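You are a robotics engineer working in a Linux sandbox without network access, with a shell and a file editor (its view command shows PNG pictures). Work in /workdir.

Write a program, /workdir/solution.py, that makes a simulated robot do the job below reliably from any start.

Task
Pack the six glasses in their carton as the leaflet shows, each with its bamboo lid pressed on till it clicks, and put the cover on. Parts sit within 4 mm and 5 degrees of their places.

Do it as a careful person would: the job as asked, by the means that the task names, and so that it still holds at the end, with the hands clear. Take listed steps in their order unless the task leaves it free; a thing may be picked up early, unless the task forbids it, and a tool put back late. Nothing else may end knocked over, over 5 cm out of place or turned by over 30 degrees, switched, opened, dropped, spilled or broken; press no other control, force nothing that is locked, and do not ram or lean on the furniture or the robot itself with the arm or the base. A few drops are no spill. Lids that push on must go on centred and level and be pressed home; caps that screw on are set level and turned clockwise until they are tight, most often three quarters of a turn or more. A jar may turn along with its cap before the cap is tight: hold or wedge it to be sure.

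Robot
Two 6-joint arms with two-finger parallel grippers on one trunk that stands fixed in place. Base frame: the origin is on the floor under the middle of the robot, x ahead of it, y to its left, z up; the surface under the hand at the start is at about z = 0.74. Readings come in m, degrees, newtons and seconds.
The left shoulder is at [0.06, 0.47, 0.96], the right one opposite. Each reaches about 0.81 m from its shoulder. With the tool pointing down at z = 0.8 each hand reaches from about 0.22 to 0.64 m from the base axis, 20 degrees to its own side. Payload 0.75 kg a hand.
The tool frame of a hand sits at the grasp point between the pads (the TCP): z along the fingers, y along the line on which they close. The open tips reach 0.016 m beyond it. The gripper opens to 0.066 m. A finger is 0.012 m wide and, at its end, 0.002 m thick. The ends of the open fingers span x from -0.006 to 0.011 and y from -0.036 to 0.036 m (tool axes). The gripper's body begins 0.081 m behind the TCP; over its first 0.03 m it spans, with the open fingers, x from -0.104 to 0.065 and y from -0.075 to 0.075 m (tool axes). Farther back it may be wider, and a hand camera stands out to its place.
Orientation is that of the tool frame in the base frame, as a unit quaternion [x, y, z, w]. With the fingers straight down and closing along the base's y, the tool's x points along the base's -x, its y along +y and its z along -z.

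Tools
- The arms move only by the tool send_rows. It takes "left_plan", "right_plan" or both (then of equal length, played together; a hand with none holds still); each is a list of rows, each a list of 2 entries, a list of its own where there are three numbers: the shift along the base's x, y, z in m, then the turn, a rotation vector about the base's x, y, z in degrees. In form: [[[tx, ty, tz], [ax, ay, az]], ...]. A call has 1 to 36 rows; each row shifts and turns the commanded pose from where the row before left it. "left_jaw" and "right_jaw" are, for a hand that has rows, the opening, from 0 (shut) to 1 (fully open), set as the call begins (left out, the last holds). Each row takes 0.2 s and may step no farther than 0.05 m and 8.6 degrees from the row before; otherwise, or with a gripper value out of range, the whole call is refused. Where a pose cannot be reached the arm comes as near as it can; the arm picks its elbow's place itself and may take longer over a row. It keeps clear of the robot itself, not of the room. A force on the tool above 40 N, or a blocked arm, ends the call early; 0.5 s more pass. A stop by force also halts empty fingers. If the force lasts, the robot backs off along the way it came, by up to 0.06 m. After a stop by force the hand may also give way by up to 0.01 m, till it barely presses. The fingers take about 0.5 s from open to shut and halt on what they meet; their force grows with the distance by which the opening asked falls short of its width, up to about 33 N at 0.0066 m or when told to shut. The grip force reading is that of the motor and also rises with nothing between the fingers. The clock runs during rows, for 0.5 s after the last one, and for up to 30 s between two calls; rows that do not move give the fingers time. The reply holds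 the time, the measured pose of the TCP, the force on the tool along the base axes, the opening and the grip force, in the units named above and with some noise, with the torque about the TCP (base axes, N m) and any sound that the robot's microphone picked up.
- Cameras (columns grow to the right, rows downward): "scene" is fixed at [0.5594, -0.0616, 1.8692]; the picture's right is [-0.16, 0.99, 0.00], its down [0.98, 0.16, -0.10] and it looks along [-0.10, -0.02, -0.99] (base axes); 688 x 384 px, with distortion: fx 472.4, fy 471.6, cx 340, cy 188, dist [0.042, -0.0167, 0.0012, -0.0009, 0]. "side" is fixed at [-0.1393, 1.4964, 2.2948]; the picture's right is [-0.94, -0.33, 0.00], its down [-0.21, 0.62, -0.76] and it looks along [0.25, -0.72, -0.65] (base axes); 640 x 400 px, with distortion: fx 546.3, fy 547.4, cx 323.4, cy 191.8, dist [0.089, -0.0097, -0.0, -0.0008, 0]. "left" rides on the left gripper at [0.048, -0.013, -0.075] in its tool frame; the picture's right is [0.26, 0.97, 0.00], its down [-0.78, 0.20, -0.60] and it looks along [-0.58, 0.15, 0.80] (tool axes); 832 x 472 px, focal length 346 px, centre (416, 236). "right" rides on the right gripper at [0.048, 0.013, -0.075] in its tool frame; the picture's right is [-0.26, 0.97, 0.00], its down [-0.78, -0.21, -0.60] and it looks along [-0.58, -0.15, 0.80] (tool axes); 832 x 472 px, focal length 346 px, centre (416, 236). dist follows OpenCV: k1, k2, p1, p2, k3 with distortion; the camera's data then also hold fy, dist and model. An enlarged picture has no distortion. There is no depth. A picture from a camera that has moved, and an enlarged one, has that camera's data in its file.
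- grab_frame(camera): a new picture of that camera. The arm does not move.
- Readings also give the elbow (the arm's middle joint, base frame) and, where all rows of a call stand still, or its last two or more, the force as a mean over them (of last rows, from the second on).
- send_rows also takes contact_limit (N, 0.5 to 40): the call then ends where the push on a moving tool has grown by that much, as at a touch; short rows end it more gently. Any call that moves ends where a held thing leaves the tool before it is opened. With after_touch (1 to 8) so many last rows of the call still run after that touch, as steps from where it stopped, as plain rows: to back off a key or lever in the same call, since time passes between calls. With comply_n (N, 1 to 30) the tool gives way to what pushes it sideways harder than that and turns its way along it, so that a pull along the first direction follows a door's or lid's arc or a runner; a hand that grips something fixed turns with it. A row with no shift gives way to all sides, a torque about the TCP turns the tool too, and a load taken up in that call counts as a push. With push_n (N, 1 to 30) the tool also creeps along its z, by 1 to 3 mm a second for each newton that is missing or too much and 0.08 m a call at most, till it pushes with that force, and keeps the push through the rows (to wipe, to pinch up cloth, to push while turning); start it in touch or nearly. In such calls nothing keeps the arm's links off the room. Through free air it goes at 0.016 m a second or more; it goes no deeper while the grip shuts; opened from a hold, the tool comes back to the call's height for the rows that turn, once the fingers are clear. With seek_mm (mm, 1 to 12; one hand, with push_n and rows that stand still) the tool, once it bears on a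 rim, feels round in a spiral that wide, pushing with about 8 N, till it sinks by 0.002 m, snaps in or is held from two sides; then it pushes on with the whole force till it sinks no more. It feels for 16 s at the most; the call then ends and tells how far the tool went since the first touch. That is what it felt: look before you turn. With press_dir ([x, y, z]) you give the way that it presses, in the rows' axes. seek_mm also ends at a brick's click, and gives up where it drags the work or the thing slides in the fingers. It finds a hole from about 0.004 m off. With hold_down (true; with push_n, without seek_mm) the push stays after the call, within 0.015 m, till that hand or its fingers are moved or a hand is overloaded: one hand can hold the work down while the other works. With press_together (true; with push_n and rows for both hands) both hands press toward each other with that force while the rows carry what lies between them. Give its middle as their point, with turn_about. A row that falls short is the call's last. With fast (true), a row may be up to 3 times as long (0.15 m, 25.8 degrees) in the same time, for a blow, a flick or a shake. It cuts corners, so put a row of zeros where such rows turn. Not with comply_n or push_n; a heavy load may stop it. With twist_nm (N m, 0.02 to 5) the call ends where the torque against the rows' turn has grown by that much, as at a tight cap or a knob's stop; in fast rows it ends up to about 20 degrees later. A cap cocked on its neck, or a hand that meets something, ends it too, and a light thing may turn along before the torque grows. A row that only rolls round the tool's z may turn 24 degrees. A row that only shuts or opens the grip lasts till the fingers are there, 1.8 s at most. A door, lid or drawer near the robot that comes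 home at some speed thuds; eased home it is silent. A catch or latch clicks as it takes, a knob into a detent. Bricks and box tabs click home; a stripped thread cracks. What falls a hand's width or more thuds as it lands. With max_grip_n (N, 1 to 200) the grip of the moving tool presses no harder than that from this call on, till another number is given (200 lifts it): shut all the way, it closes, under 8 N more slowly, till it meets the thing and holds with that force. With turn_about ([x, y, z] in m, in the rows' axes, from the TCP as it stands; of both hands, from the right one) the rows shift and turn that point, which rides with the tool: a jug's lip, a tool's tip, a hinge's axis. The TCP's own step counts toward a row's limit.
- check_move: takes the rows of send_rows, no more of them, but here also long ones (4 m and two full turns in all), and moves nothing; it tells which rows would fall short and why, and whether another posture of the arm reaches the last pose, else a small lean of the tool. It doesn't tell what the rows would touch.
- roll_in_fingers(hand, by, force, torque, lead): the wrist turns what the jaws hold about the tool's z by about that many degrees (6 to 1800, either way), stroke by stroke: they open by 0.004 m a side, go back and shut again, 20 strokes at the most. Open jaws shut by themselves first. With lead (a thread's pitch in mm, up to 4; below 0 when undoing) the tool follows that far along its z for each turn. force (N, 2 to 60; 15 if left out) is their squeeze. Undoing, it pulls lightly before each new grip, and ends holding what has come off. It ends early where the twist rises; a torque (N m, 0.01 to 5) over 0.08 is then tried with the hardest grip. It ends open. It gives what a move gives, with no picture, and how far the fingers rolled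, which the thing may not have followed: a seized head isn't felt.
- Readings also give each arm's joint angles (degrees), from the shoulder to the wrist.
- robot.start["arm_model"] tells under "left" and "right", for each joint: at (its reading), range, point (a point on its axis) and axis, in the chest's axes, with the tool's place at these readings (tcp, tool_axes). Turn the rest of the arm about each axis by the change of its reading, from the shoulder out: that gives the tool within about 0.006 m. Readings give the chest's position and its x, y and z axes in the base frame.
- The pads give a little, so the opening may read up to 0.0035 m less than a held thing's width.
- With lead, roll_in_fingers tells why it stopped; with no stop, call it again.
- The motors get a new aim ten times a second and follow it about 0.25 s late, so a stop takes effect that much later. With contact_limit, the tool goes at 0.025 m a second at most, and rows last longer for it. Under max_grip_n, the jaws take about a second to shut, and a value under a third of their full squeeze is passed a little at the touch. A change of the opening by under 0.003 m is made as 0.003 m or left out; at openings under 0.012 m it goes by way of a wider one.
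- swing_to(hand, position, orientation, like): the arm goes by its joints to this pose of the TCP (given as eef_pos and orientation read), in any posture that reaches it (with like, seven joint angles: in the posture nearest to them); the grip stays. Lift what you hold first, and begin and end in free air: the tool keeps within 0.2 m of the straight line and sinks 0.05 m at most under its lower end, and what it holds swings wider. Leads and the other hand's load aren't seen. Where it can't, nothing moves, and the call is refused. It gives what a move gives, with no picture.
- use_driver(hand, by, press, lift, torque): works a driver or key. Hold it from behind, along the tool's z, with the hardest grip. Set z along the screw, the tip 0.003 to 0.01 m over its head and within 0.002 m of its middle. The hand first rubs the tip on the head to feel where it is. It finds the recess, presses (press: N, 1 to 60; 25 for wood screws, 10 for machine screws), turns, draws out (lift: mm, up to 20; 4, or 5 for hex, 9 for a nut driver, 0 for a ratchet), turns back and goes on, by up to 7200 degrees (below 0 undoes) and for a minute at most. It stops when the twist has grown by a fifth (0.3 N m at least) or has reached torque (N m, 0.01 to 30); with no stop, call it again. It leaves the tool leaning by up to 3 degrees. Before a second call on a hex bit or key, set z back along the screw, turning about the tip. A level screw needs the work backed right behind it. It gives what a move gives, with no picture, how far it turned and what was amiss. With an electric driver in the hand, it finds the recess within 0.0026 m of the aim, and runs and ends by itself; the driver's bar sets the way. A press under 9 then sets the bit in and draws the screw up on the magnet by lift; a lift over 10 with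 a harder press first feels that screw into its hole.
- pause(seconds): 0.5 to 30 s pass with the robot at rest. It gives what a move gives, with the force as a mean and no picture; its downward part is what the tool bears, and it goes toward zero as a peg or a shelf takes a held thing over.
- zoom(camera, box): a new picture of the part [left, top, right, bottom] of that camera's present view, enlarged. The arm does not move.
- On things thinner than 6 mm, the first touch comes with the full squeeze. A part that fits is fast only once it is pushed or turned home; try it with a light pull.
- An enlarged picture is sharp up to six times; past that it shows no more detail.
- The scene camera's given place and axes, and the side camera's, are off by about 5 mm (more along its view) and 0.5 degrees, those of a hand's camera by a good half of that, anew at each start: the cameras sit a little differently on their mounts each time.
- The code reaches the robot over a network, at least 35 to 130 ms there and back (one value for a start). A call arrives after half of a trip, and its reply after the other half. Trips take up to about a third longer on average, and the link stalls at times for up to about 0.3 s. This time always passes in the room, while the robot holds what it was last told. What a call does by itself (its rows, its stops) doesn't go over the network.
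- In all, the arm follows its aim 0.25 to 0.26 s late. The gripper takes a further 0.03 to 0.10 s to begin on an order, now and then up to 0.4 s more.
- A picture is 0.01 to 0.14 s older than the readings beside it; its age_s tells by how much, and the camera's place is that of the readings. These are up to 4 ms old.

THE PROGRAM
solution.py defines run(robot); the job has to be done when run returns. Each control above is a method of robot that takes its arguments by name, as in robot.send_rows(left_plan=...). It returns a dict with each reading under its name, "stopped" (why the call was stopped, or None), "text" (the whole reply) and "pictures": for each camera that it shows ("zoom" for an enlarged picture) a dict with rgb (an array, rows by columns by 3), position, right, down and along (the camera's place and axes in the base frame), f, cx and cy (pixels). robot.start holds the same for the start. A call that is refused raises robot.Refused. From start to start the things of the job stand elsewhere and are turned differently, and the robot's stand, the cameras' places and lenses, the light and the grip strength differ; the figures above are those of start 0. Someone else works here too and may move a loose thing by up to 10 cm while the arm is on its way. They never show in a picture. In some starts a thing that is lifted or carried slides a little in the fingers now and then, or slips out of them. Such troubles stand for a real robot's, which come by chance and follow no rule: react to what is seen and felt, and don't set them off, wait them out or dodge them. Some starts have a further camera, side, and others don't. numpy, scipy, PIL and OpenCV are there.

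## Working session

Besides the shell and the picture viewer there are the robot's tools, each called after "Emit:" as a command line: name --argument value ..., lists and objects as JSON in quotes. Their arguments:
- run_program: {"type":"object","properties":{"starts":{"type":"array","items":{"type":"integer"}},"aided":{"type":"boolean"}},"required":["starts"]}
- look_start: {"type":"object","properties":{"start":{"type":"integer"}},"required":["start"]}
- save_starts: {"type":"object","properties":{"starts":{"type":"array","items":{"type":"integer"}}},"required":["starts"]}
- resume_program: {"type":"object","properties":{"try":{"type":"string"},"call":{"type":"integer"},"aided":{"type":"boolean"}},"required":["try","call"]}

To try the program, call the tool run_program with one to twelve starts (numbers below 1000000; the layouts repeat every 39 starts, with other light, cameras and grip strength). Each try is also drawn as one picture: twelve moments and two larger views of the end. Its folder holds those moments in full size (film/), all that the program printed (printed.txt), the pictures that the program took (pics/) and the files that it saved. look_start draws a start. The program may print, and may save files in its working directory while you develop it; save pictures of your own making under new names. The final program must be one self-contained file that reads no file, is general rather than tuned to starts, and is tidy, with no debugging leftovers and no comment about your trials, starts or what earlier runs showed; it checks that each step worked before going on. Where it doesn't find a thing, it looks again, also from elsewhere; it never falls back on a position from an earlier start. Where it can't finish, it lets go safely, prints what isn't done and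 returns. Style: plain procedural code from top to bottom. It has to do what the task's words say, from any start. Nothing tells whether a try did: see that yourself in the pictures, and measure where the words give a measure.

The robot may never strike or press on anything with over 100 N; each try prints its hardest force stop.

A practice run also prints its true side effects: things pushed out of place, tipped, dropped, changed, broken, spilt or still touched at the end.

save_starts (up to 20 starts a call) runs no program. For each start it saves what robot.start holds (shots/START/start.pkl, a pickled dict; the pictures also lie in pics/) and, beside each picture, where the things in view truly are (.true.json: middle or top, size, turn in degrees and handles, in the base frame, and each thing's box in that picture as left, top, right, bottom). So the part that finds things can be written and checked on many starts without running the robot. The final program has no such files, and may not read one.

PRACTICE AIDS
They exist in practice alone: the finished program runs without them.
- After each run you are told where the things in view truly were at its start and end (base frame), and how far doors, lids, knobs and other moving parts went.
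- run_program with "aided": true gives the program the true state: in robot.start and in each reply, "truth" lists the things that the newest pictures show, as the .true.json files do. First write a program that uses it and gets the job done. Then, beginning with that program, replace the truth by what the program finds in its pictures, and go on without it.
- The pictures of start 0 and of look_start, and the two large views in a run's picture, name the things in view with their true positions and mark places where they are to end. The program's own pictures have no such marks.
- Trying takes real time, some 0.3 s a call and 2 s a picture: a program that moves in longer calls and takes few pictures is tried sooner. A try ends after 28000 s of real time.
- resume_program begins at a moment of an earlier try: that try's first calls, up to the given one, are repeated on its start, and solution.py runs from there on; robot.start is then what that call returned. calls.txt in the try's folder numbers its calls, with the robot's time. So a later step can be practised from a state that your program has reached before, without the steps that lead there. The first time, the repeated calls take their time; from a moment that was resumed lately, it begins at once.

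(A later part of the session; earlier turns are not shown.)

```bash
cd /workdir; cat src/h_steps.py
```

```text
# ---------------------------------------------------------------- looking

def snap(hand, names):
    """A picture from a hand's camera, enlarged where the named things fill only a part of it."""
    lens, camera = STATE["lens"][hand], place(hand + " camera")
    size = np.array(lens["rgb"].shape[1::-1])
    corners = np.vstack([apply(place(name), THINGS[name]["shape"]["corners"]) for name in names])
    pixels = np.clip(project(lens, camera, corners), 0, size)
    sharpest = np.linalg.norm(corners.mean(0) - camera[:3, 3]) / lens["f"] / (0.35 * MM)
    scale = min(sharpest, *(size / (np.ptp(pixels, axis=0) + 40)))
    if scale < 1.25:
        return grabbed(hand)
    first = np.clip((pixels.min(0) + pixels.max(0) - size / scale) / 2, 0, size - size / scale)
    picture = zoomed(hand, [*first, *(first + size / scale)])
    note("picture", picture)  # DEV
    return picture


def look(hands, names):
    """Fits the named things to new pictures from these hands. Tells of each if it is there; None if it is hidden."""
    pictures = [snap(hand, names) for hand in hands]
    names = sorted(names, key=lambda name: THINGS[name]["kind"] == "glass")        # glass is the easiest to mistake
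    shares = [follow(name, pictures) for name in names]
    trace(" look", *hands, *["%s:%s" % (n, "-" if s is None else "%.2f" % s) for n, s in zip(names, shares)])  # DEV
    return {name: None if share is None else bool(share >= 0.55) for name, share in zip(names, shares)}


def go(hand, goal, rise=0.0, drop=0.0):
    """Takes a hand, with what it holds, round all obstacles to drop above the goal."""
    load = held_by(hand)
    points = THINGS[hand]["shape"]["points"]
    if load:
        points = np.vstack([points, apply(local_pose(load), THINGS[load]["shape"]["points"])])
    poses = lowest_way(hand, place(hand), goal, points, obstacles({hand, load}), rise, drop)
    if poses is None:
        raise Mishap(f"the {hand} hand has no free way")
    move(hand, poses)


def park(hand):
    rest = tool_pose([0.22, 0.72 * SIDE[hand], 1.08])
    if apart(place(hand), rest)[0] > 0.05:
        go(hand, rest, rise=np.clip(0.96 - place(hand)[2, 3], 0, 0.1))


def park_both():
    """Parks the hands; the left one waits if the right one is in its way."""
    with suppress(Mishap):
        park("left")
    park("right")
    park("left")


def watch(hand, target):
    """Sets a hand's camera to look at a place in the carton from the side of its own shoulder."""
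    point = np.r_[0.6 * target[:2, 3] + 0.4 * place("carton")[:2, 3], TABLE_Z + 0.1]
    view = best_view(hand, point, heading(point - shoulder(hand)), 25, 0.35)
    if STATE["reply"][hand + "_width"] < 0.06:
        set_jaw(hand, 0.066)
    if apart(view, place(hand))[0] > 0.025:
        go(hand, view)


def missing():
    return [name for kind in KINDS for name in names_of(kind) if not THINGS[name]["known"] and kind != "leaflet"]


def survey(name, frame):
    """Looks from three sides whether a fallen glass lies at this pose; its outline tells which end is the mouth."""
    hand, point = "left" if frame[1, 3] > 0 else "right", apply(frame, (0, 0, 0.028))
    ways, shares = (frame, frame @ pose(about_z(180))), np.zeros(2)
    for swing in (-50, 50, 0):
        with suppress(Mishap):
            go(hand, best_view(hand, point, heading(point - shoulder(hand)) + swing, 0, 0.25))
        reset(name, frame, None, 8)
        picture = snap(hand, [name])
        for index, way in enumerate(ways):
            reset(name, way, None, 8)
            shares[index] += (fit(name, [picture], least=np.inf) or 0) / 3
        THINGS[name]["known"] = False
    trace("survey", name, point, shares)  # DEV
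    if shares.max() >= 0.55:
        reset(name, ways[shares.argmax()], None, 8)
        fit(name, [picture])
    park(hand)


def find_missing():
    """Searches with the scene camera, the arms out of its way, and then with the hands' cameras.

    A glass that does not stand anywhere may have slipped from the fingers and lie on its side.
    """
    low, high = (0.2, -0.7), (0.85, 0.62)
    park_both()
    picture = wide_picture("scene", low, high)
    STATE.setdefault("first picture", picture)
    search(picture, low, high)
    for name in unknown("glass", "fallen glass"):
        spots = [frame for _, frame in likely_poses("fallen glass", picture, low, high) if vacant(name, frame)]
        for spot in spots[:4]:
            if not THINGS[name]["known"]:
                survey(name, standing(name, spot))
    for x, y in ((0.4, 0.35), (0.4, 0.05), (0.62, 0.3), (0.3, 0.55)):
        for hand in SIDE:
            if missing() and held_by(hand) is None:
                point = np.array([x, y * SIDE[hand], 0.8])
                go(hand, best_view(hand, point, heading(point - shoulder(hand)), 0, 0.35))
                search(grabbed(hand), point[:2] - 0.2, point[:2] + 0.2)
                park(hand)
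    if missing():
        raise Mishap("cannot find: " + ", ".join(missing()))


def check_things():
    """Makes sure that the loose things still stand where they did, and finds those that do not."""
    if not missing():
        loose = loose_things(HANDLING)
        outlines = np.vstack([footprint(name)[:, 0] * MM for name in loose])
        picture, before = wide_picture("scene", outlines.min(0), outlines.max(0)), saved_filter()
        shares = []  # DEV
        for name in loose:
            doubt(name, 1.5)
            share = fit(name, [picture])
            restore_filter(before)
            THINGS[name]["known"] = share is None or share > 0.4
            shares.append("%s:%s" % (name[:2] + name[-1], "-" if share is None else "%.0f" % (100 * share)))  # DEV
        trace("check", *shares, "MISSING" * bool(missing()))  # DEV
    if missing():
        find_missing()


def calibrate(hand):
    """Looks at the carton and its neighbours from several sides, which shows how the arm's readings are off."""
    confirmed = 0
    for swing, tilt, distance in ((0, 10, 0.33), (40, 30, 0.27), (-40, 30, 0.27), (0, 0, 0.22)):
        point = apply(place("carton"), (0, 0, 0.06))
        go(hand, best_view(hand, point, heading(point - shoulder(hand)) + swing, tilt, distance))
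        picture = grabbed(hand)
        shares = [fit(name, [picture]) for name in (hand, "carton", "cover", "long divider", *names_of("lid"))]
        trace("calibrate", hand, *["-" if s is None else "%.2f" % s for s in shares])  # DEV
        confirmed += (shares[1] or 0) >= 0.55
    park(hand)
    if confirmed < 3:
        raise Mishap(f"the {hand} hand does not see the carton where it should be")


# ---------------------------------------------------------------- taking and putting

def feet_error(name, target):
    """How far the foot of a thing is off its target pose: sideways and in height, at its worst corners."""
    corners = THINGS[name]["shape"]["corners"]
    feet = corners[corners[:, 2] < 2.5 * MM]
    error = apply(place(name), feet) - apply(target, feet)
    return np.linalg.norm(error[:, :2], axis=1).max(), error[:, 2].max()


def holds(plan):
    """Whether the fingers stand as far apart as the planned grip should keep them."""
    width = STATE["reply"][plan["hand"] + "_width"]
    return max(plan["width"] - 4.5 * MM, 0.7 * MM) < width < plan["width"] + 2.5 * MM


def take(name, plan):
    """Grips a thing, looking at it on the way in."""
    hand, grip, expected = plan["hand"], plan["grip"], place(name)
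    set_jaw(hand, 0.066)
    go(hand, backed(expected @ grip))
    for distance in (0.036, 0):
        if not look([hand], [name])[name] or apart(place(name), expected)[0] > 0.015:
            THINGS[name]["known"] = THINGS[name]["parent"] is not None
            raise Mishap(f"the {name} is not where it was")
        if abs(STATE["reply"][hand + "_width"] - plan["wide"]) > 0.004 and distance == 0:
            set_jaw(hand, plan["wide"])
        for _ in range(4):
            glide(hand, backed(place(name) @ grip, distance))
            error = (inverse(backed(place(name) @ grip, distance)) @ place(hand))[:3, 3]
            if np.abs(error / (1.5, 1.2, 1.8)).max() < MM:
                break
    trace(" at grip", ((inverse(place(name) @ grip) @ place(hand))[:3, 3] / MM).round(1))  # DEV
    set_jaw(hand, 0, HANDLING[THINGS[name]["kind"]]["squeeze"])
    trace(" width %.1f" % (STATE["reply"][hand + "_width"] / MM), STATE["reply"][hand + "_grip_force"])  # DEV
    if not holds(plan):
        let_go(hand, plan["wide"])
        raise Mishap(f"the {name} is not in the fingers")
    if THINGS[name]["kind"] not in (*FREE_STANDING, "carton") and not THINGS[name]["parent"]:
        STATE["holders"].append(footprint(name))        # what kept it upright stays on the tray
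    slip = inverse(place(hand)) @ place(name) @ grip
    reset(name, pose(turn(turn_vector(slip[:3, :3]) * [0, 1, 0]), slip[:3, 3] * [1, 0, 1]) @ inverse(grip), hand, 1)
    STATE["clicks"] = 0


def let_go(hand, opening):
    """Stops pressing, opens the fingers no wider than there is room for, and draws them back."""
    play(hand, [STATE["joints"][hand] + STATE["lead"][hand][:, 0]])
    set_jaw(hand, opening)
    glide(hand, backed(place(hand), 0.06))
    set_jaw(hand, 0.066)


def target_of(plan, height=0.0):
    """The pose at this height over the place to which a plan leads, moved aside by the plan's present aim."""
    base = place(plan["parent"]) if plan["parent"] else np.eye(4)
    return raised(base @ pose(position=(*plan["aim"], 0)) @ plan["target"], height)


def tool_for(name, plan, height):
    """The tool pose that holds the thing at this height over its target."""
    return target_of(plan, height) @ inverse(local_pose(name))


def lineage(name):
    """The things in which a thing sits, outermost first, and the thing itself."""
    return lineage(THINGS[name]["parent"]) + [name] if name else []


def inspect(name, plan):
    """Looks at a held thing and, with both hands' cameras, at what it goes into. Returns whether it was seen."""
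    doubt(name, 0.2)
    seen = look(SIDE if plan["parent"] else [plan["hand"]], lineage(plan["parent"]) + [name])
    trace("  off %.1f height %.1f lean %.1f" % (*np.array(feet_error(name, target_of(plan))) / MM, lean(place(name))),  # DEV
          "Fz", resistance(plan["hand"]), "slip", (apply(local_pose(name) @ plan["grip"], PAD) - PAD) / MM,  # DEV
          np.degrees(turn_vector((local_pose(name) @ plan["grip"])[:3, :3])))  # DEV
    if not holds(plan):
        raise Mishap(f"the {name} has left the tool")
    if plan["parent"] and seen["carton"] is False:
        raise Mishap("the carton is not where it was")
    return seen[name]


def line_up(name, plan, height, tries):
    """Brings a held thing right over its target, at this height."""
    for _ in range(tries):
        glide(plan["hand"], tool_for(name, plan, height), 0.005)
        if feet_error(name, target_of(plan))[0] < MM:
            inspect(name, plan)
            if feet_error(name, target_of(plan))[0] < 1.2 * MM:
                return


def lift_off(name, plan, height):
    """Lifts a thing that has caught to this height over its target. A glass is twisted, lest it drag a divider up."""
    hand = plan["hand"]
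    if THINGS[name]["kind"] == "glass":
        loose = target_of(plan, feet_error(name, target_of(plan))[1] + 1.5 * MM)
        twisted = [loose @ pose(about_z(angle)) @ inverse(local_pose(name)) for angle in (20, -20)]
        glide(hand, max(twisted, key=lambda tool: ease(hand, tool)), 0.004)
    glide(hand, raised(place(hand), max(height - feet_error(name, target_of(plan))[1], 0) + 2 * MM), 0.005)
    doubt(name, 1)
    inspect(name, plan)


def lower(name, plan):
    """Lowers a held thing in short steps past every rim; a glass keeps a berth to the dividers meanwhile.

    Where the thing is held up, it is lifted off, lined up again and tried a little to the side.
    """
    hand, kind = plan["hand"], THINGS[name]["kind"]
    rims = np.array(HANDLING[kind]["rims"]) * MM
    stops = list(rims + 4 * MM)
    berth = 1.5 * np.sign(plan["target"][:2, 3].round(3)) * (kind == "glass")
    sidesteps = [(0, 0), (0, 0), (1, 1), (-1, -1), (1, -1), (-1, 1), (2, 0), (-2, 0), (0, 2), (0, -2)]
    level, stalls = stops[0], 0
    for _ in range(60):
        plan["aim"] = (1.2 * np.array(sidesteps[0]) + berth) * MM
        if level in stops:
            line_up(name, plan, level, 6 if level == stops[0] else 3)
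        height = feet_error(name, target_of(plan))[1]
        if height < rims[-1] - 3 * MM:
            plan["aim"] -= berth * MM
        if height < 7 * MM:
            plan["aim"] = np.zeros(2)
            return
        passing = any(abs(height - stop) < 5 * MM for stop in stops) or level in stops
        ahead = [stop for stop in stops if stop < min(level, height - 2 * MM)]
        level = max(height - (9 if passing or stalls else 14) * MM, 3 * MM, *ahead)
        glide(hand, tool_for(name, plan, level), 0.004)
        if passing:
            inspect(name, plan)
        reached = feet_error(name, target_of(plan))[1]
        borne = resistance(hand) > 3 or (resistance(hand) > 1 and np.abs(reached - rims).min() < 1.2 * MM)
        stalls = stalls + 1 + borne if reached - level > max(3.5 * MM, 0.5 * (height - level)) else 0
        if stalls: trace("  stall", stalls, "%.1f to %.1f reached %.1f" % (height / MM, level / MM, reached / MM), resistance(hand))  # DEV
        if stalls >= 2:
            level, stalls = min([stop for stop in stops if stop > reached + MM], default=stops[0]), 0
            lift_off(name, plan, level)
            sidesteps.pop(0)
            if not sidesteps:
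                break
        elif stalls:
            level = reached
    raise Mishap(f"the {name} does not go in")


def put(name, plan):
    """Carries a held thing to its target, sets it down and lets go."""
    hand, parent = plan["hand"], plan["parent"]
    plan["aim"] = np.zeros(2)
    glide(hand, pulled_in(hand, raised(place(hand), 0.035)))
    if not holds(plan):
        raise Mishap(f"the {name} has left the tool")
    look([hand], [name])
    go(hand, tool_for(name, plan, 0), drop=plan["drop"])
    if parent:
        watch(OTHER[hand], target_of(plan))
    if not inspect(name, plan) and parent:
        raise Mishap(f"the {name} cannot be made out in the fingers")
    if parent:
        lower(name, plan)
    else:
        glide(hand, tool_for(name, plan, 5 * MM))
    proud = 2 * MM * bool(parent and THINGS[name]["kind"] == "lid")       # a lid is only laid on for now
    for force in (0, 1.5, 4) if proud else (1.5, 4, 8) if parent else (1.5, 3):
        glide(hand, tool_for(name, plan, proud), 0.004, push=force, point=place(name)[:3, 3])
        trace("  push", force, np.array(feet_error(name, target_of(plan))) / MM, resistance(hand))  # DEV
        inspect(name, plan)
        if feet_error(name, target_of(plan))[1] < proud + 2.5 * MM:
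            break
    if parent and feet_error(name, target_of(plan))[1] > proud + 4 * MM:
        raise Mishap(f"the {name} does not go all the way down")
    if parent:
        reset(name, inverse(place(parent)) @ place(name), parent, 1.5)
    elif THINGS[name]["kind"] == "fallen glass" and lean(place(name)) > 45:        # it has been stood up
        reset(name, standing(name, place(name) @ LAID), None, 2, "glass")
    else:
        reset(name, standing(name, place(name)), None, 2)
    let_go(hand, plan["narrow"])
    confirm(name, plan)


def confirm(name, plan):
    """Looks at a thing that has been let go; if need be, once more from elsewhere."""
    hands = SIDE if plan["parent"] else [plan["hand"]]
    if not look(hands, lineage(name))[name]:
        point = apply(place(name), (0, 0, KINDS[THINGS[name]["kind"]]["top"] * MM))
        go(plan["hand"], best_view(plan["hand"], point, heading(point - shoulder(plan["hand"])), 0, 0.22))
        if not look([plan["hand"]], lineage(name))[name]:
            THINGS[name].update(parent=None, known=False)
            raise Mishap(f"the {name} is not where it was let go")
    trace("placed", name, "off %.1f height %.1f lean %.1f" % (*np.array(feet_error(name, target_of(plan))) / MM, lean(place(name))))  # DEV


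def lose(name, plan):
    """Frees the hand after a thing has slipped out. Over its target, it may have fallen into place."""
    over_target = feet_error(name, target_of(plan))[0] < 0.01
    THINGS[name].update(parent=None, known=False)
    let_go(plan["hand"], plan["narrow"])
    if over_target:
        reset(name, plan["target"], plan["parent"], 2)
        confirm(name, plan)


def carry(name, plan):
    """Makes a planned move. A thing that will not go to its target is put back where it was."""
    hand = plan["hand"]
    back = dict(plan, parent=THINGS[name]["parent"], target=local_pose(name), drop=max(plan["drop"], 0.04))
    if plan["parent"] and not STATE["failures"]:
        watch(OTHER[hand], target_of(plan))
    reaching = apply(backed(place(name) @ plan["grip"]), gripper_shape(66)["points"])
    crowded = clearance(reaching, obstacles(set(THINGS) - {OTHER[hand]}), 0.05) < 0.05
    if crowded or STATE["failures"] or not plan["parent"]:
        park(OTHER[hand])
    take(name, plan)
    for attempt, goal in enumerate((plan, plan, plan, back, back)):
        try:
            if attempt == 2:
                park_both()
                check_things()
            if attempt:
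                doubt(hand, 1.5)
                doubt(name, 3)
            put(name, goal)
            if goal is plan:
                return
            raise Mishap(f"the {name} had to be put back")
        except Mishap as mishap:
            trace("MISHAP in carry", mishap, STATE["reply"][hand + "_width"])  # DEV
            if held_by(hand) and ("left the tool" in str(mishap) or not holds(plan)):
                lose(name, goal)
            if held_by(hand) is None:
                raise
    raise Unfinished(f"the {name} can be neither put in its place nor put back")


def press_home(lid, plan):
    """Presses on the middle of a lid with the fingertips, harder each time, until it has clicked."""
    hand, top = plan["hand"], apply(place(lid), (0, 0, KINDS["lid"]["top"] * MM))
    rotation = (target_of(plan) @ plan["grip"])[:3, :3]
    touch = pose(rotation, top - rotation @ np.array([8 if plan["tilt"] else 3, 0, 15.5]) * MM)
    set_jaw(hand, 0.02)
    go(hand, touch, drop=0.025)
    glide(hand, raised(touch, 0.005))
    clicks = STATE["clicks"]
    for force in (13, 21) if clicks else (13, 21, 27, 31):
        glide(hand, touch, 0.004, push=force, point=top)
        trace("  press", force, ((inverse(touch) @ place(hand))[:3, 3] / MM).round(1), STATE["reply"][hand + "_contact_force"])  # DEV
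        if STATE["clicks"] > clicks:
            break
    glide(hand, raised(touch, 0.04))
    if not STATE["clicks"]:
        raise Mishap(f"the {lid} has not clicked")


def set_down(hand):
    """Lowers what a hand still holds until something bears it, and lets go."""
    for _ in range(40):
        if resistance(hand) > 3:
            break
        glide(hand, raised(place(hand), -0.01))
    THINGS[held_by(hand)].update(parent=None, known=False)
    let_go(hand, 0.066)
```

```bash
cd /workdir; cat src/i_job.py src/e_search.py
```

```text
# ---------------------------------------------------------------- the job

def in_carton(x, y, z=4, yaw=0):
    return pose(about_z(yaw), np.array([x, y, z]) * MM)


CELLS = [(-63, 18), (0, 18), (0, -45), (-63, -45), (63, 18), (63, -45)]
ON_GLASS = pose(position=(0, 0, 0.103))

# the leaflet's steps; a lid goes on the glass that stands at its place
PACKING = ([("long divider", in_carton(0, -13.5))]
           + [("short divider", in_carton(x, -13.5, yaw=90)) for x in (-31.5, 31.5)]
           + [("straw box", in_carton(-14.5, 63)), ("brush tube", in_carton(80, 63))]
           + [(kind, in_carton(x, y)) for kind in ("glass", "lid") for x, y in CELLS]
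           + [("cover", in_carton(0, 0, 55))])


def aside(name, kind, posture):
    """Targets on the free spots for a thing that, in this posture, looks like one of this kind."""
    return [(target @ posture, bonus) for rank, spot in enumerate(free_spots(name, posture))
            for target, bonus in alike(kind, spot, -0.04 * rank)[::2]]


def set_aside(name):
    """Moves a thing to a free spot within easy reach. A fallen glass is stood up there if a grip allows it."""
    kind = THINGS[name]["kind"]
    plan = (kind == "fallen glass" and plan_move(name, aside(name, "glass", inverse(LAID)))
            or plan_move(name, aside(name, kind, pose(about_z(heading(place(name)[:3, 0]))))))
    if plan is None:
        raise Mishap(f"the {name} cannot be moved")
    carry(name, plan)


def stand_up():
    """Once no upright glass is left to take, stands a fallen one up, in several goes where one grip will not do."""
    for _ in range(3):
        if loose_things(["fallen glass"]) and not loose_things(["glass"]):
            set_aside(loose_things(["fallen glass"])[0])


def bring_carton():
    """Clears the packing place and moves the carton there, in several goes where one grip will not do."""
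    for _ in range(4):
        goal, now = packing_place(), place("carton")
        distance, angle = apart(now, goal)
        if distance < 0.012 and angle < 8:
            return
        for name in names_of("glass") + names_of("lid"):
            if depth_in(footprint("carton", goal), place(name)[:2, 3]) > -0.06:
                set_aside(name)
        scene, targets = obstacles({"carton", "room", *SIDE}), []
        for share in (0, 0.5):
            for spin in range(-180, 180, 45):
                target = pose(about_z(spin) @ goal[:3, :3], goal[:3, 3] + share * (now[:3, 3] - goal[:3, 3]))
                gain = (distance - apart(target, goal)[0]) / 0.05 + (angle - abs(spin)) / 45
                if clearance(apply(target, THINGS["carton"]["shape"]["points"]), scene, 0.008) >= 0.008 and gain > 0:
                    targets.append((target, gain + 2 * (share == spin == 0)))
        plan = plan_move("carton", targets)
        if plan is None:
            break
        carry("carton", plan)
    raise Mishap("the carton cannot be brought within reach of both hands")


def thing_at(kind, target, parent):
    """The thing of this kind that has been put at or near the target in the frame of parent, or None."""
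    return next((name for name in names_of(kind) if THINGS[name]["parent"] == parent
                 and np.linalg.norm((local_pose(name) - target)[:2, 3]) < 0.025), None)


def seated(name, target):
    """Whether a thing is down in its place and upright."""
    error = (local_pose(name) - target)[:3, 3] / MM
    proud = 5.5 if THINGS[name]["kind"] == "lid" else 4
    return np.linalg.norm(error[:2]) < 5.5 and error[2] < proud and lean(local_pose(name)) < 6


def handy(name, plan):
    """Whether there is a plan, and it does not take a far thing with a slanting grip."""
    return plan and (plan["tilt"] <= 30 or np.hypot(*(place(name)[:3, 3] - shoulder(plan["hand"]))[:2]) < 0.66)


def plan_packing(kind, target, parent):
    """The thing to take for a place, the nearest handy one first, and the plan for it or None."""
    misplaced = thing_at(kind, target, parent)
    loose = loose_things([kind])
    if not (misplaced or loose):
        raise Mishap(f"no {kind} is left to take")
    for name in [misplaced] if misplaced else sorted(loose, key=lambda name: place(name)[0, 3]):
        plan = plan_move(name, alike(kind, target), parent)
        if handy(name, plan):
            break
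    return name, plan


def pack(kind, target):
    """Puts a thing of this kind in its place, unless one sits there already; a lid is then pressed home."""
    stand_up()
    parent, plan = "carton", None
    if kind == "lid":
        parent, target = thing_at("glass", target, "carton"), ON_GLASS
    name = thing_at(kind, target, parent)
    if not (name and seated(name, target)):
        name, plan = plan_packing(kind, target, parent)
        neighbour = None if plan else in_the_way(name, alike(kind, target), parent)
        if neighbour or kind in FREE_STANDING and not (handy(name, plan) or plan and STATE["failures"] > 1):
            set_aside(neighbour or name)
            name, plan = plan_packing(kind, target, parent)
        if plan is None:
            raise Mishap(f"no grip takes the {name} to its place")
        carry(name, plan)
        if not seated(name, target):
            raise Mishap(f"the {name} does not sit right")
    if kind == "lid":
        plan = plan or plan_move(name, alike(kind, target), parent)
        if plan is None:
            raise Mishap(f"no hand reaches the {name} to press it")
        press_home(name, plan)


def persist(step, *arguments):
    """Does a step, with a fresh look at the table before each of its few tries."""
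    for failures in range(6):
        STATE["failures"] = failures
        try:
            if failures:
                park_both()
            check_things()
            return step(*arguments)
        except Mishap as mishap:
            trace("MISHAP", mishap)  # DEV
            trouble = str(mishap)
    raise Unfinished(trouble)


def clear_hands():
    for hand in SIDE:
        try:
            if held_by(hand):
                set_down(hand)
            park(hand)
        except Mishap as mishap:
            print(f"The {hand} hand is not out of the way: {mishap}")


def run(robot):
    start_filter(robot)
    start_servo()
    to_do = list(PACKING)
    try:
        for hand in SIDE:
            persist(calibrate, hand)
        persist(bring_carton)
        while to_do:
            persist(pack, *to_do[0])
            to_do.pop(0)
        print("All is packed, the lids have clicked and the cover is on.")
    except Unfinished as trouble:
        print(f"Stopped: {trouble}. Not in place:", ", ".join(kind for kind, _ in to_do))
    clear_hands()


# ---------------------------------------------------------------- taking pictures and searching them

def zoomed(camera, box):
    picture = call("zoom", camera=camera, box=[int(round(b)) for b in box])["pictures"]["zoom"]
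    return dict(picture, camera=camera + " camera")


def grabbed(hand):
    picture = dict(call("grab_frame", camera=hand)["pictures"][hand], camera=hand + " camera")
    note("picture", picture)  # DEV
    return picture


def wide_picture(camera, low, high):
    """A sharp picture of the table between the corners low and high, pieced together from enlargements."""
    lens, frame = STATE["lens"][camera], place(camera + " camera")
    size = np.array(lens["rgb"].shape[1::-1])
    corners = np.array([(x, y, z) for x in (low[0], high[0]) for y in (low[1], high[1]) for z in (TABLE_Z, 0.86)])
    outline = cv2.convexHull(project(lens, frame, corners).astype(np.float32))[:, 0]
    first, last = np.clip(outline.min(0), 0, size), np.clip(outline.max(0), 0, size)
    scale = np.clip(np.linalg.norm(corners.mean(0) - frame[:3, 3]) / lens["f"] / (0.9 * MM), 1.5, 6)
    piece = size / scale
    last = np.minimum(np.maximum(last, first + piece), size)
    first = np.minimum(first, last - piece)
    result = dict(camera=camera + " camera", f=scale * lens["f"],
                  cx=scale * (lens["cx"] - first[0]), cy=scale * (lens["cy"] - first[1]))
    canvas = np.zeros((*(scale * (last - first))[::-1].astype(int), 3), np.uint8)
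    lefts, tops = (np.linspace(a, b - p, int(np.ceil((b - a - p) / (0.92 * p) - 1e-6)) + 1)
                   for a, b, p in zip(first, last, piece))
    for corner in [np.array([left, top]) for top in tops for left in lefts]:
        box = (corner + piece * np.array([(0, 0), (1, 0), (1, 1), (0, 1)])).astype(np.float32)
        if cv2.intersectConvexConvex(outline, box)[0] > 0:
            part = zoomed(camera, [*corner, *(corner + piece)])
            k = result["f"] / part["f"]
            warp = np.array([[k, 0, result["cx"] - 0.5 - k * (part["cx"] - 0.5)],
                             [0, k, result["cy"] - 0.5 - k * (part["cy"] - 0.5)]])
            layer = cv2.warpAffine(part["rgb"], warp, canvas.shape[1::-1], np.zeros_like(canvas), cv2.INTER_CUBIC,
                                   cv2.BORDER_TRANSPARENT)
            new = layer.any(2)
            shared = new & canvas.any(2)
            exposure = (canvas[shared].sum(0) + 1000) / (layer[shared].sum(0) + 1000)
            canvas[new] = np.clip(exposure * layer[new], 1, 255)
    result["rgb"] = canvas
    note("picture", result)  # DEV
    return result


def top_outline(kind):
    """Points on a kind's outline at the height of its top face, and the way in which its tint falls off there."""
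    edges = KINDS[kind]["shape"]["edges"]
    if kind == "fallen glass":      # from above it is an oblong, at the height of its axis
        edges = block((-55, 55), (-27, 27), (0, KINDS[kind]["top"]), None)["samples"]
    edges = edges[(np.abs(edges[:, 2] - KINDS[kind]["top"] * MM) < 1e-4) & (np.abs(edges[:, 5]) < 0.01)]
    points, outward = edges[:, :2], edges[:, 6:8] + edges[:, 9:11]
    outward = outward / np.linalg.norm(outward, axis=1, keepdims=True)
    if kind == "glass":
        return np.vstack([points + 1.2 * MM * outward, points - 1.2 * MM * outward]), np.vstack([-outward, outward])
    return points, outward


def from_above(picture, first, size, height):
    """The log colours on a level plane from the corner first on, a pixel to the millimetre; zero out of view."""
    xs, ys = np.meshgrid(first[0] + MM * np.arange(size[0]), first[1] + MM * np.arange(size[1]))
    plane = np.c_[xs.ravel(), ys.ravel(), np.full(xs.size, height)]
    pixels = project(picture, place(picture["camera"]), plane).reshape(*xs.shape, 2)
    return sample(picture, pixels) * ((pixels >= 0) & (pixels < picture["rgb"].shape[1::-1])).all(2, keepdims=True)


def colour_slopes(picture, first, size, height):
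    """How each log colour changes along x and y on that plane."""
    colours = cv2.GaussianBlur(from_above(picture, first, size, height), (0, 0), 0.7)
    return np.stack(np.gradient(colours, axis=(1, 0)), -1)


def unsigned(vectors):
    """Plane vectors with their angles doubled, so that opposite ones are alike."""
    x, y = vectors[..., 0], vectors[..., 1]
    return np.stack([x * x - y * y, 2 * x * y], -1)


def edge_map(kind, picture, first, size):
    """The directions of the edges at the height of a kind's top face.

    A fallen glass is faint and may be lighter or darker than the ground, so for it only those edges count
    that the first picture of the table does not have, and without their sign.
    """
    height = (TABLE_Z if kind == "carton" else TRAY_Z) + KINDS[kind]["top"] * MM
    slopes = colour_slopes(picture, first, size, height)
    if kind == "fallen glass":
        change = slopes - colour_slopes(STATE["first picture"], first, size, height)
        strength, news = ((part ** 2).sum((2, 3))[..., None] for part in (slopes, change))
        return unsigned(slopes).sum(2) / (strength + 0.025 ** 2) * np.minimum(news / (strength + 1e-9), 1)
    slope = np.einsum("ijkl,k->ijl", slopes, np.float32(KINDS[kind]["tint"]))
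    return slope / (np.linalg.norm(slope, axis=2, keepdims=True) + 0.03)


def likely_poses(kind, picture, low, high):
    """The poses between the corners low and high where the top outline matches best, with their scores."""
    points, outward = top_outline(kind)
    margin = int(np.linalg.norm(points, axis=1).max() / MM) + 4
    coarse = 2 if KINDS[kind]["period"] else 1
    first = np.array(low) - margin * MM
    size = (np.subtract(high, low) / MM + 2 * margin).astype(int) // coarse * coarse
    edges = cv2.resize(edge_map(kind, picture, first, size), tuple(size // coarse), interpolation=cv2.INTER_AREA)
    half = margin // coarse
    best, best_angle = -1, 0
    for angle in np.arange(0, max(KINDS[kind]["period"], 1), 2.0):
        spin = about_z(angle)[:2, :2].T
        columns, rows = np.round(points @ spin / (coarse * MM) + half).astype(int).T
        template = np.zeros((2 * half + 1, 2 * half + 1, 2), np.float32)
        ways = unsigned(outward @ spin) if kind == "fallen glass" else -outward @ spin
        np.add.at(template, (rows, columns), ways / len(points))
        score = cv2.matchTemplate(edges, template, cv2.TM_CCORR)
        best_angle, best = np.where(score > best, angle, best_angle), np.maximum(score, best)
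    peaks = np.argwhere((best == cv2.dilate(best, np.ones((11, 11)))) & (best > 0.3))
    peaks = peaks[np.argsort(-best[tuple(peaks.T)])[:150]]
    return [(best[row, column], pose(about_z(best_angle[row, column]),
                                     [*(first + (np.array([column, row]) + half + 0.5) * coarse * MM - MM / 2), 0]))
            for row, column in peaks]


def patches(mask):
    return cv2.findContours(mask, cv2.RETR_EXTERNAL, cv2.CHAIN_APPROX_SIMPLE)[0]


def tray_poses(picture, low, high):
    """Poses of trays that just take in a large blue patch."""
    first = np.array(low) - 0.05
    colours = from_above(picture, first, (np.subtract(high, low) / MM + 100).astype(int), TABLE_Z + 0.012)
    blue = (cv2.GaussianBlur(colours, (0, 0), 1.5) @ np.float32([-0.5, -0.5, 1]) > 0.3).astype(np.uint8)
    blue = cv2.morphologyEx(cv2.morphologyEx(blue, cv2.MORPH_OPEN, np.ones((4, 4))), cv2.MORPH_CLOSE, np.ones((31, 31)))
    result = []
    for patch in patches(blue):
        middle, sides, angle = cv2.minAreaRect(patch)
        misfit = np.abs(np.sort(sides) - (310, 350)).max()
        if misfit < 40:
            trace("tray patch", np.round(sides))  # DEV
            frame = pose(about_z(angle + 90 * (sides[0] < sides[1])), [*(first + np.array(middle) * MM), 0])
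            result.append((1 - misfit / 100, frame))
    return result


def leaflet_poses(picture):
    """Poses of the leaflet with a corner of its foot at a corner of a large white patch."""
    rgb, camera = picture["rgb"], place(picture["camera"])
    table = np.median(rgb[rgb[:, :, 1] > 1.15 * rgb[:, :, 0]], axis=0)
    white = ((rgb[:, :, 0] > 1.4 * table[0]) & (rgb[:, :, 2] > 1.25 * table[2])).astype(np.uint8)
    result = []
    for patch in sorted(patches(white), key=cv2.contourArea)[-2:]:
        rays = rays_through(picture, camera, cv2.approxPolyDP(cv2.convexHull(patch), 5, True)[:, 0])
        corners = camera[:3, 3] + rays * (TABLE_Z - camera[2, 3]) / rays[:, 2:]
        for a, b in zip(np.roll(corners, -1, 0), corners):
            if 0.15 < np.linalg.norm(b - a) < 0.46:
                result += [(0.8, pose(about_z(heading(b - a)), corner) @ pose(position=(x, 0.074, 0)))
                           for corner, x in ((a, 0.21), (b, -0.21))]
    return result


def footprint(name, frame=None):
    """The outline of a thing on the table, in millimetres."""
    corners = apply(place(name) if frame is None else frame, THINGS[name]["shape"]["corners"])
    return cv2.convexHull((corners[:, :2] / MM).astype(np.float32))


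def depth_in(outline, point):
    """How far a point lies inside an outline; negative outside."""
    return cv2.pointPolygonTest(outline, (point[0] / MM, point[1] / MM), True) * MM


def standing(name, frame):
    """The frame set upright on the tray or the table under it."""
    on_tray = THINGS[name]["kind"] != "tray" and any(
        THINGS[tray]["known"] and depth_in(footprint(tray), frame[:2, 3]) > 0 for tray in names_of("tray"))
    return pose(about_z(heading(frame[:3, 0])), [*frame[:2, 3], TRAY_Z if on_tray else TABLE_Z])


def loose_things(kinds):
    """The things of these kinds that are known to be on the table or a tray."""
    return [name for name, thing in THINGS.items() if thing["kind"] in kinds and thing["known"] and not thing["parent"]]


def vacant(name, frame):
    """Whether nothing else stands where a thing would at this pose."""
    outline = footprint(name, frame)
    rivals = loose_things([kind for kind in KINDS if (kind == "tray") == (THINGS[name]["kind"] == "tray")])
    return all(cv2.intersectConvexConvex(outline, footprint(other))[0] < 0.2 * cv2.contourArea(outline)
               for other in rivals)


def try_at(name, frame, picture):
    """Takes a thing as found if it fits the picture at this pose. Returns how well it does."""
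    kind = THINGS[name]["kind"]
    reset(name, standing(name, frame), None, 30)
    least = 0.25 if kind in SCENERY else 0.5
    share = fit(name, [picture], least, near=kind != "leaflet") or 0
    THINGS[name]["known"] = share >= least
    return share


def unknown(kind, posture=None):
    """The things of a kind whose place is not known; from now on they are sought upright or in this posture."""
    names = [name for name in names_of(kind) if not THINGS[name]["known"]]
    for name in names:
        THINGS[name].update(kind=posture or kind, shape=KINDS[posture or kind]["shape"])
    return names


def search(picture, low, high):
    """Looks between the corners low and high for the things whose place is not known."""
    for kind in KINDS:
        missing = unknown(kind)
        if not missing:
            continue
        candidates = (leaflet_poses(picture) if kind == "leaflet" else tray_poses(picture, low, high) if kind == "tray"
                      else likely_poses(kind, picture, low, high))
        ranked, before = [], saved_filter()
        for score, frame in [candidate for candidate in candidates if vacant(missing[0], candidate[1])][:16]:
            if len(ranked) < len(missing) + 3 or ranked[len(missing) - 1][0] < score + 1:
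                ranked.append((score + try_at(missing[0], frame, picture), frame))
                ranked.sort(key=lambda entry: -entry[0])
                THINGS[missing[0]]["known"] = False
                restore_filter(before)
        trace(kind, *["%.2f" % r[0] for r in ranked[:len(missing) + 2]])  # DEV
        enough = 1.1 if kind in (*SCENERY, "glass") else 1.2 if kind == "carton" else 1.4
        for merit, frame in ranked:
            if missing and merit > enough and vacant(missing[0], frame):
                try_at(missing[0], frame, picture)
                missing = unknown(kind)
```

```bash
cd /workdir; ls runs/045_start1024/pics | grep -v json | awk -F_ '$1>=690 && $1<=800' | tr '\n' ' '; echo; ls runs/045_start1024/pics | grep -c png;  ls runs/045_start1024; wc -l runs/045_start1024/calls.txt; awk '$1>=560 && $1<=670' runs/045_start1024/calls.txt | cut -c1-160 | tr '\n' ';'
```

```text
691_left.png 692_zoom.png 694_left.png 695_zoom.png 700_left.png 701_zoom.png 708_zoom.png 709_zoom.png 710_zoom.png 711_zoom.png 715_zoom.png 721_left.png 727_left.png 729_left.png 730_zoom.png 738_left.png 739_zoom.png 744_zoom.png 745_zoom.png 747_zoom.png 751_zoom.png 752_zoom.png 753_zoom.png 754_zoom.png 755_zoom.png 756_zoom.png 757_zoom.png 758_zoom.png 759_zoom.png 761_left.png 764_right.png 767_left.png 770_right.png 774_left.png 777_right.png 780_left.png 783_right.png 785_zoom.png 786_zoom.png 787_zoom.png 788_zoom.png 789_zoom.png 790_zoom.png 791_zoom.png 792_zoom.png 793_zoom.png 795_left.png 798_right.png 
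404
calls.txt
film
film.png
pics
printed.txt
solution.py
865 runs/045_start1024/calls.txt
560 738.2 s zoom;561 738.4 s zoom;562 738.7 s zoom;563 738.9 s zoom;564 739.0 s zoom;565 739.2 s zoom;566 741.5 s send_rows;567 742.3 s send_rows;568 746.5 s send_rows;569 746.6 s zoom;570 749.0 s send_rows;571 749.1 s zoom;572 751.6 s send_rows;573 752.8 s send_rows;574 755.2 s send_rows;575 755.3 s grab_frame;576 761.3 s send_rows;577 761.4 s zoom;578 761.5 s zoom;579 764.2 s send_rows;580 765.6 s send_rows;581 767.0 s send_rows;582 768.4 s send_rows;583 769.8 s send_rows;584 771.2 s send_rows;585 771.3 s zoom;586 771.4 s zoom;587 773.5 s send_rows;588 773.6 s zoom;589 773.7 s zoom;590 775.4 s send_rows;591 776.8 s send_rows;592 776.9 s zoom;593 777.0 s zoom;594 779.2 s send_rows;595 779.3 s zoom;596 779.4 s zoom;597 782.0 s send_rows;598 784.0 s send_rows;599 785.4 s send_rows;600 786.9 s send_rows;601 788.3 s send_rows;602 790.4 s send_rows;603 790.5 s zoom;604 790.6 s zoom;605 793.0 s send_rows;606 795.1 s send_rows;607 797.0 s send_rows;608 797.1 s grab_frame;609 797.2 s zoom;610 798.3 s send_rows;611 799.3 s send_rows;612 802.3 s send_rows;613 803.6 s send_rows;614 803.7 s zoom;615 803.8 s zoom;616 804.2 s zoom;617 804.3 s zoom;618 804.4 s zoom;619 804.6 s zoom;620 807.1 s send_rows;621 807.9 s send_rows;622 812.5 s send_rows;623 812.6 s zoom;624 815.1 s send_rows;625 816.5 s send_rows;626 817.9 s send_rows;627 818.0 s grab_frame;628 820.5 s send_rows;629 821.9 s send_rows;630 824.3 s send_rows;631 824.4 s grab_frame;632 829.9 s send_rows;633 830.0 s grab_frame;634 830.1 s zoom;635 832.4 s send_rows;636 834.1 s send_rows;637 836.0 s send_rows;638 837.4 s send_rows;639 839.2 s send_rows;640 839.3 s grab_frame;641 839.4 s zoom;642 842.3 s send_rows;643 842.4 s grab_frame;644 842.5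 s zoom;645 844.2 s send_rows;646 844.4 s grab_frame;647 844.5 s zoom;648 845.6 s send_rows;649 846.6 s send_rows;650 849.6 s send_rows;651 850.4 s send_rows;652 850.5 s grab_frame;653 850.6 s zoom;654 852.1 s send_rows;655 854.1 s send_rows;656 856.1 s send_rows;657 858.5 s send_rows;658 861.3 s send_rows;659 864.2 s send_rows;660 864.3 s zoom;661 864.4 s zoom;662 864.6 s zoom;663 864.7 s zoom;664 867.1 s send_rows;665 868.1 s send_rows;666 872.9 s send_rows;667 873.0 s zoom;668 875.4 s send_rows;669 876.8 s send_rows;670 878.6 s send_rows;
```

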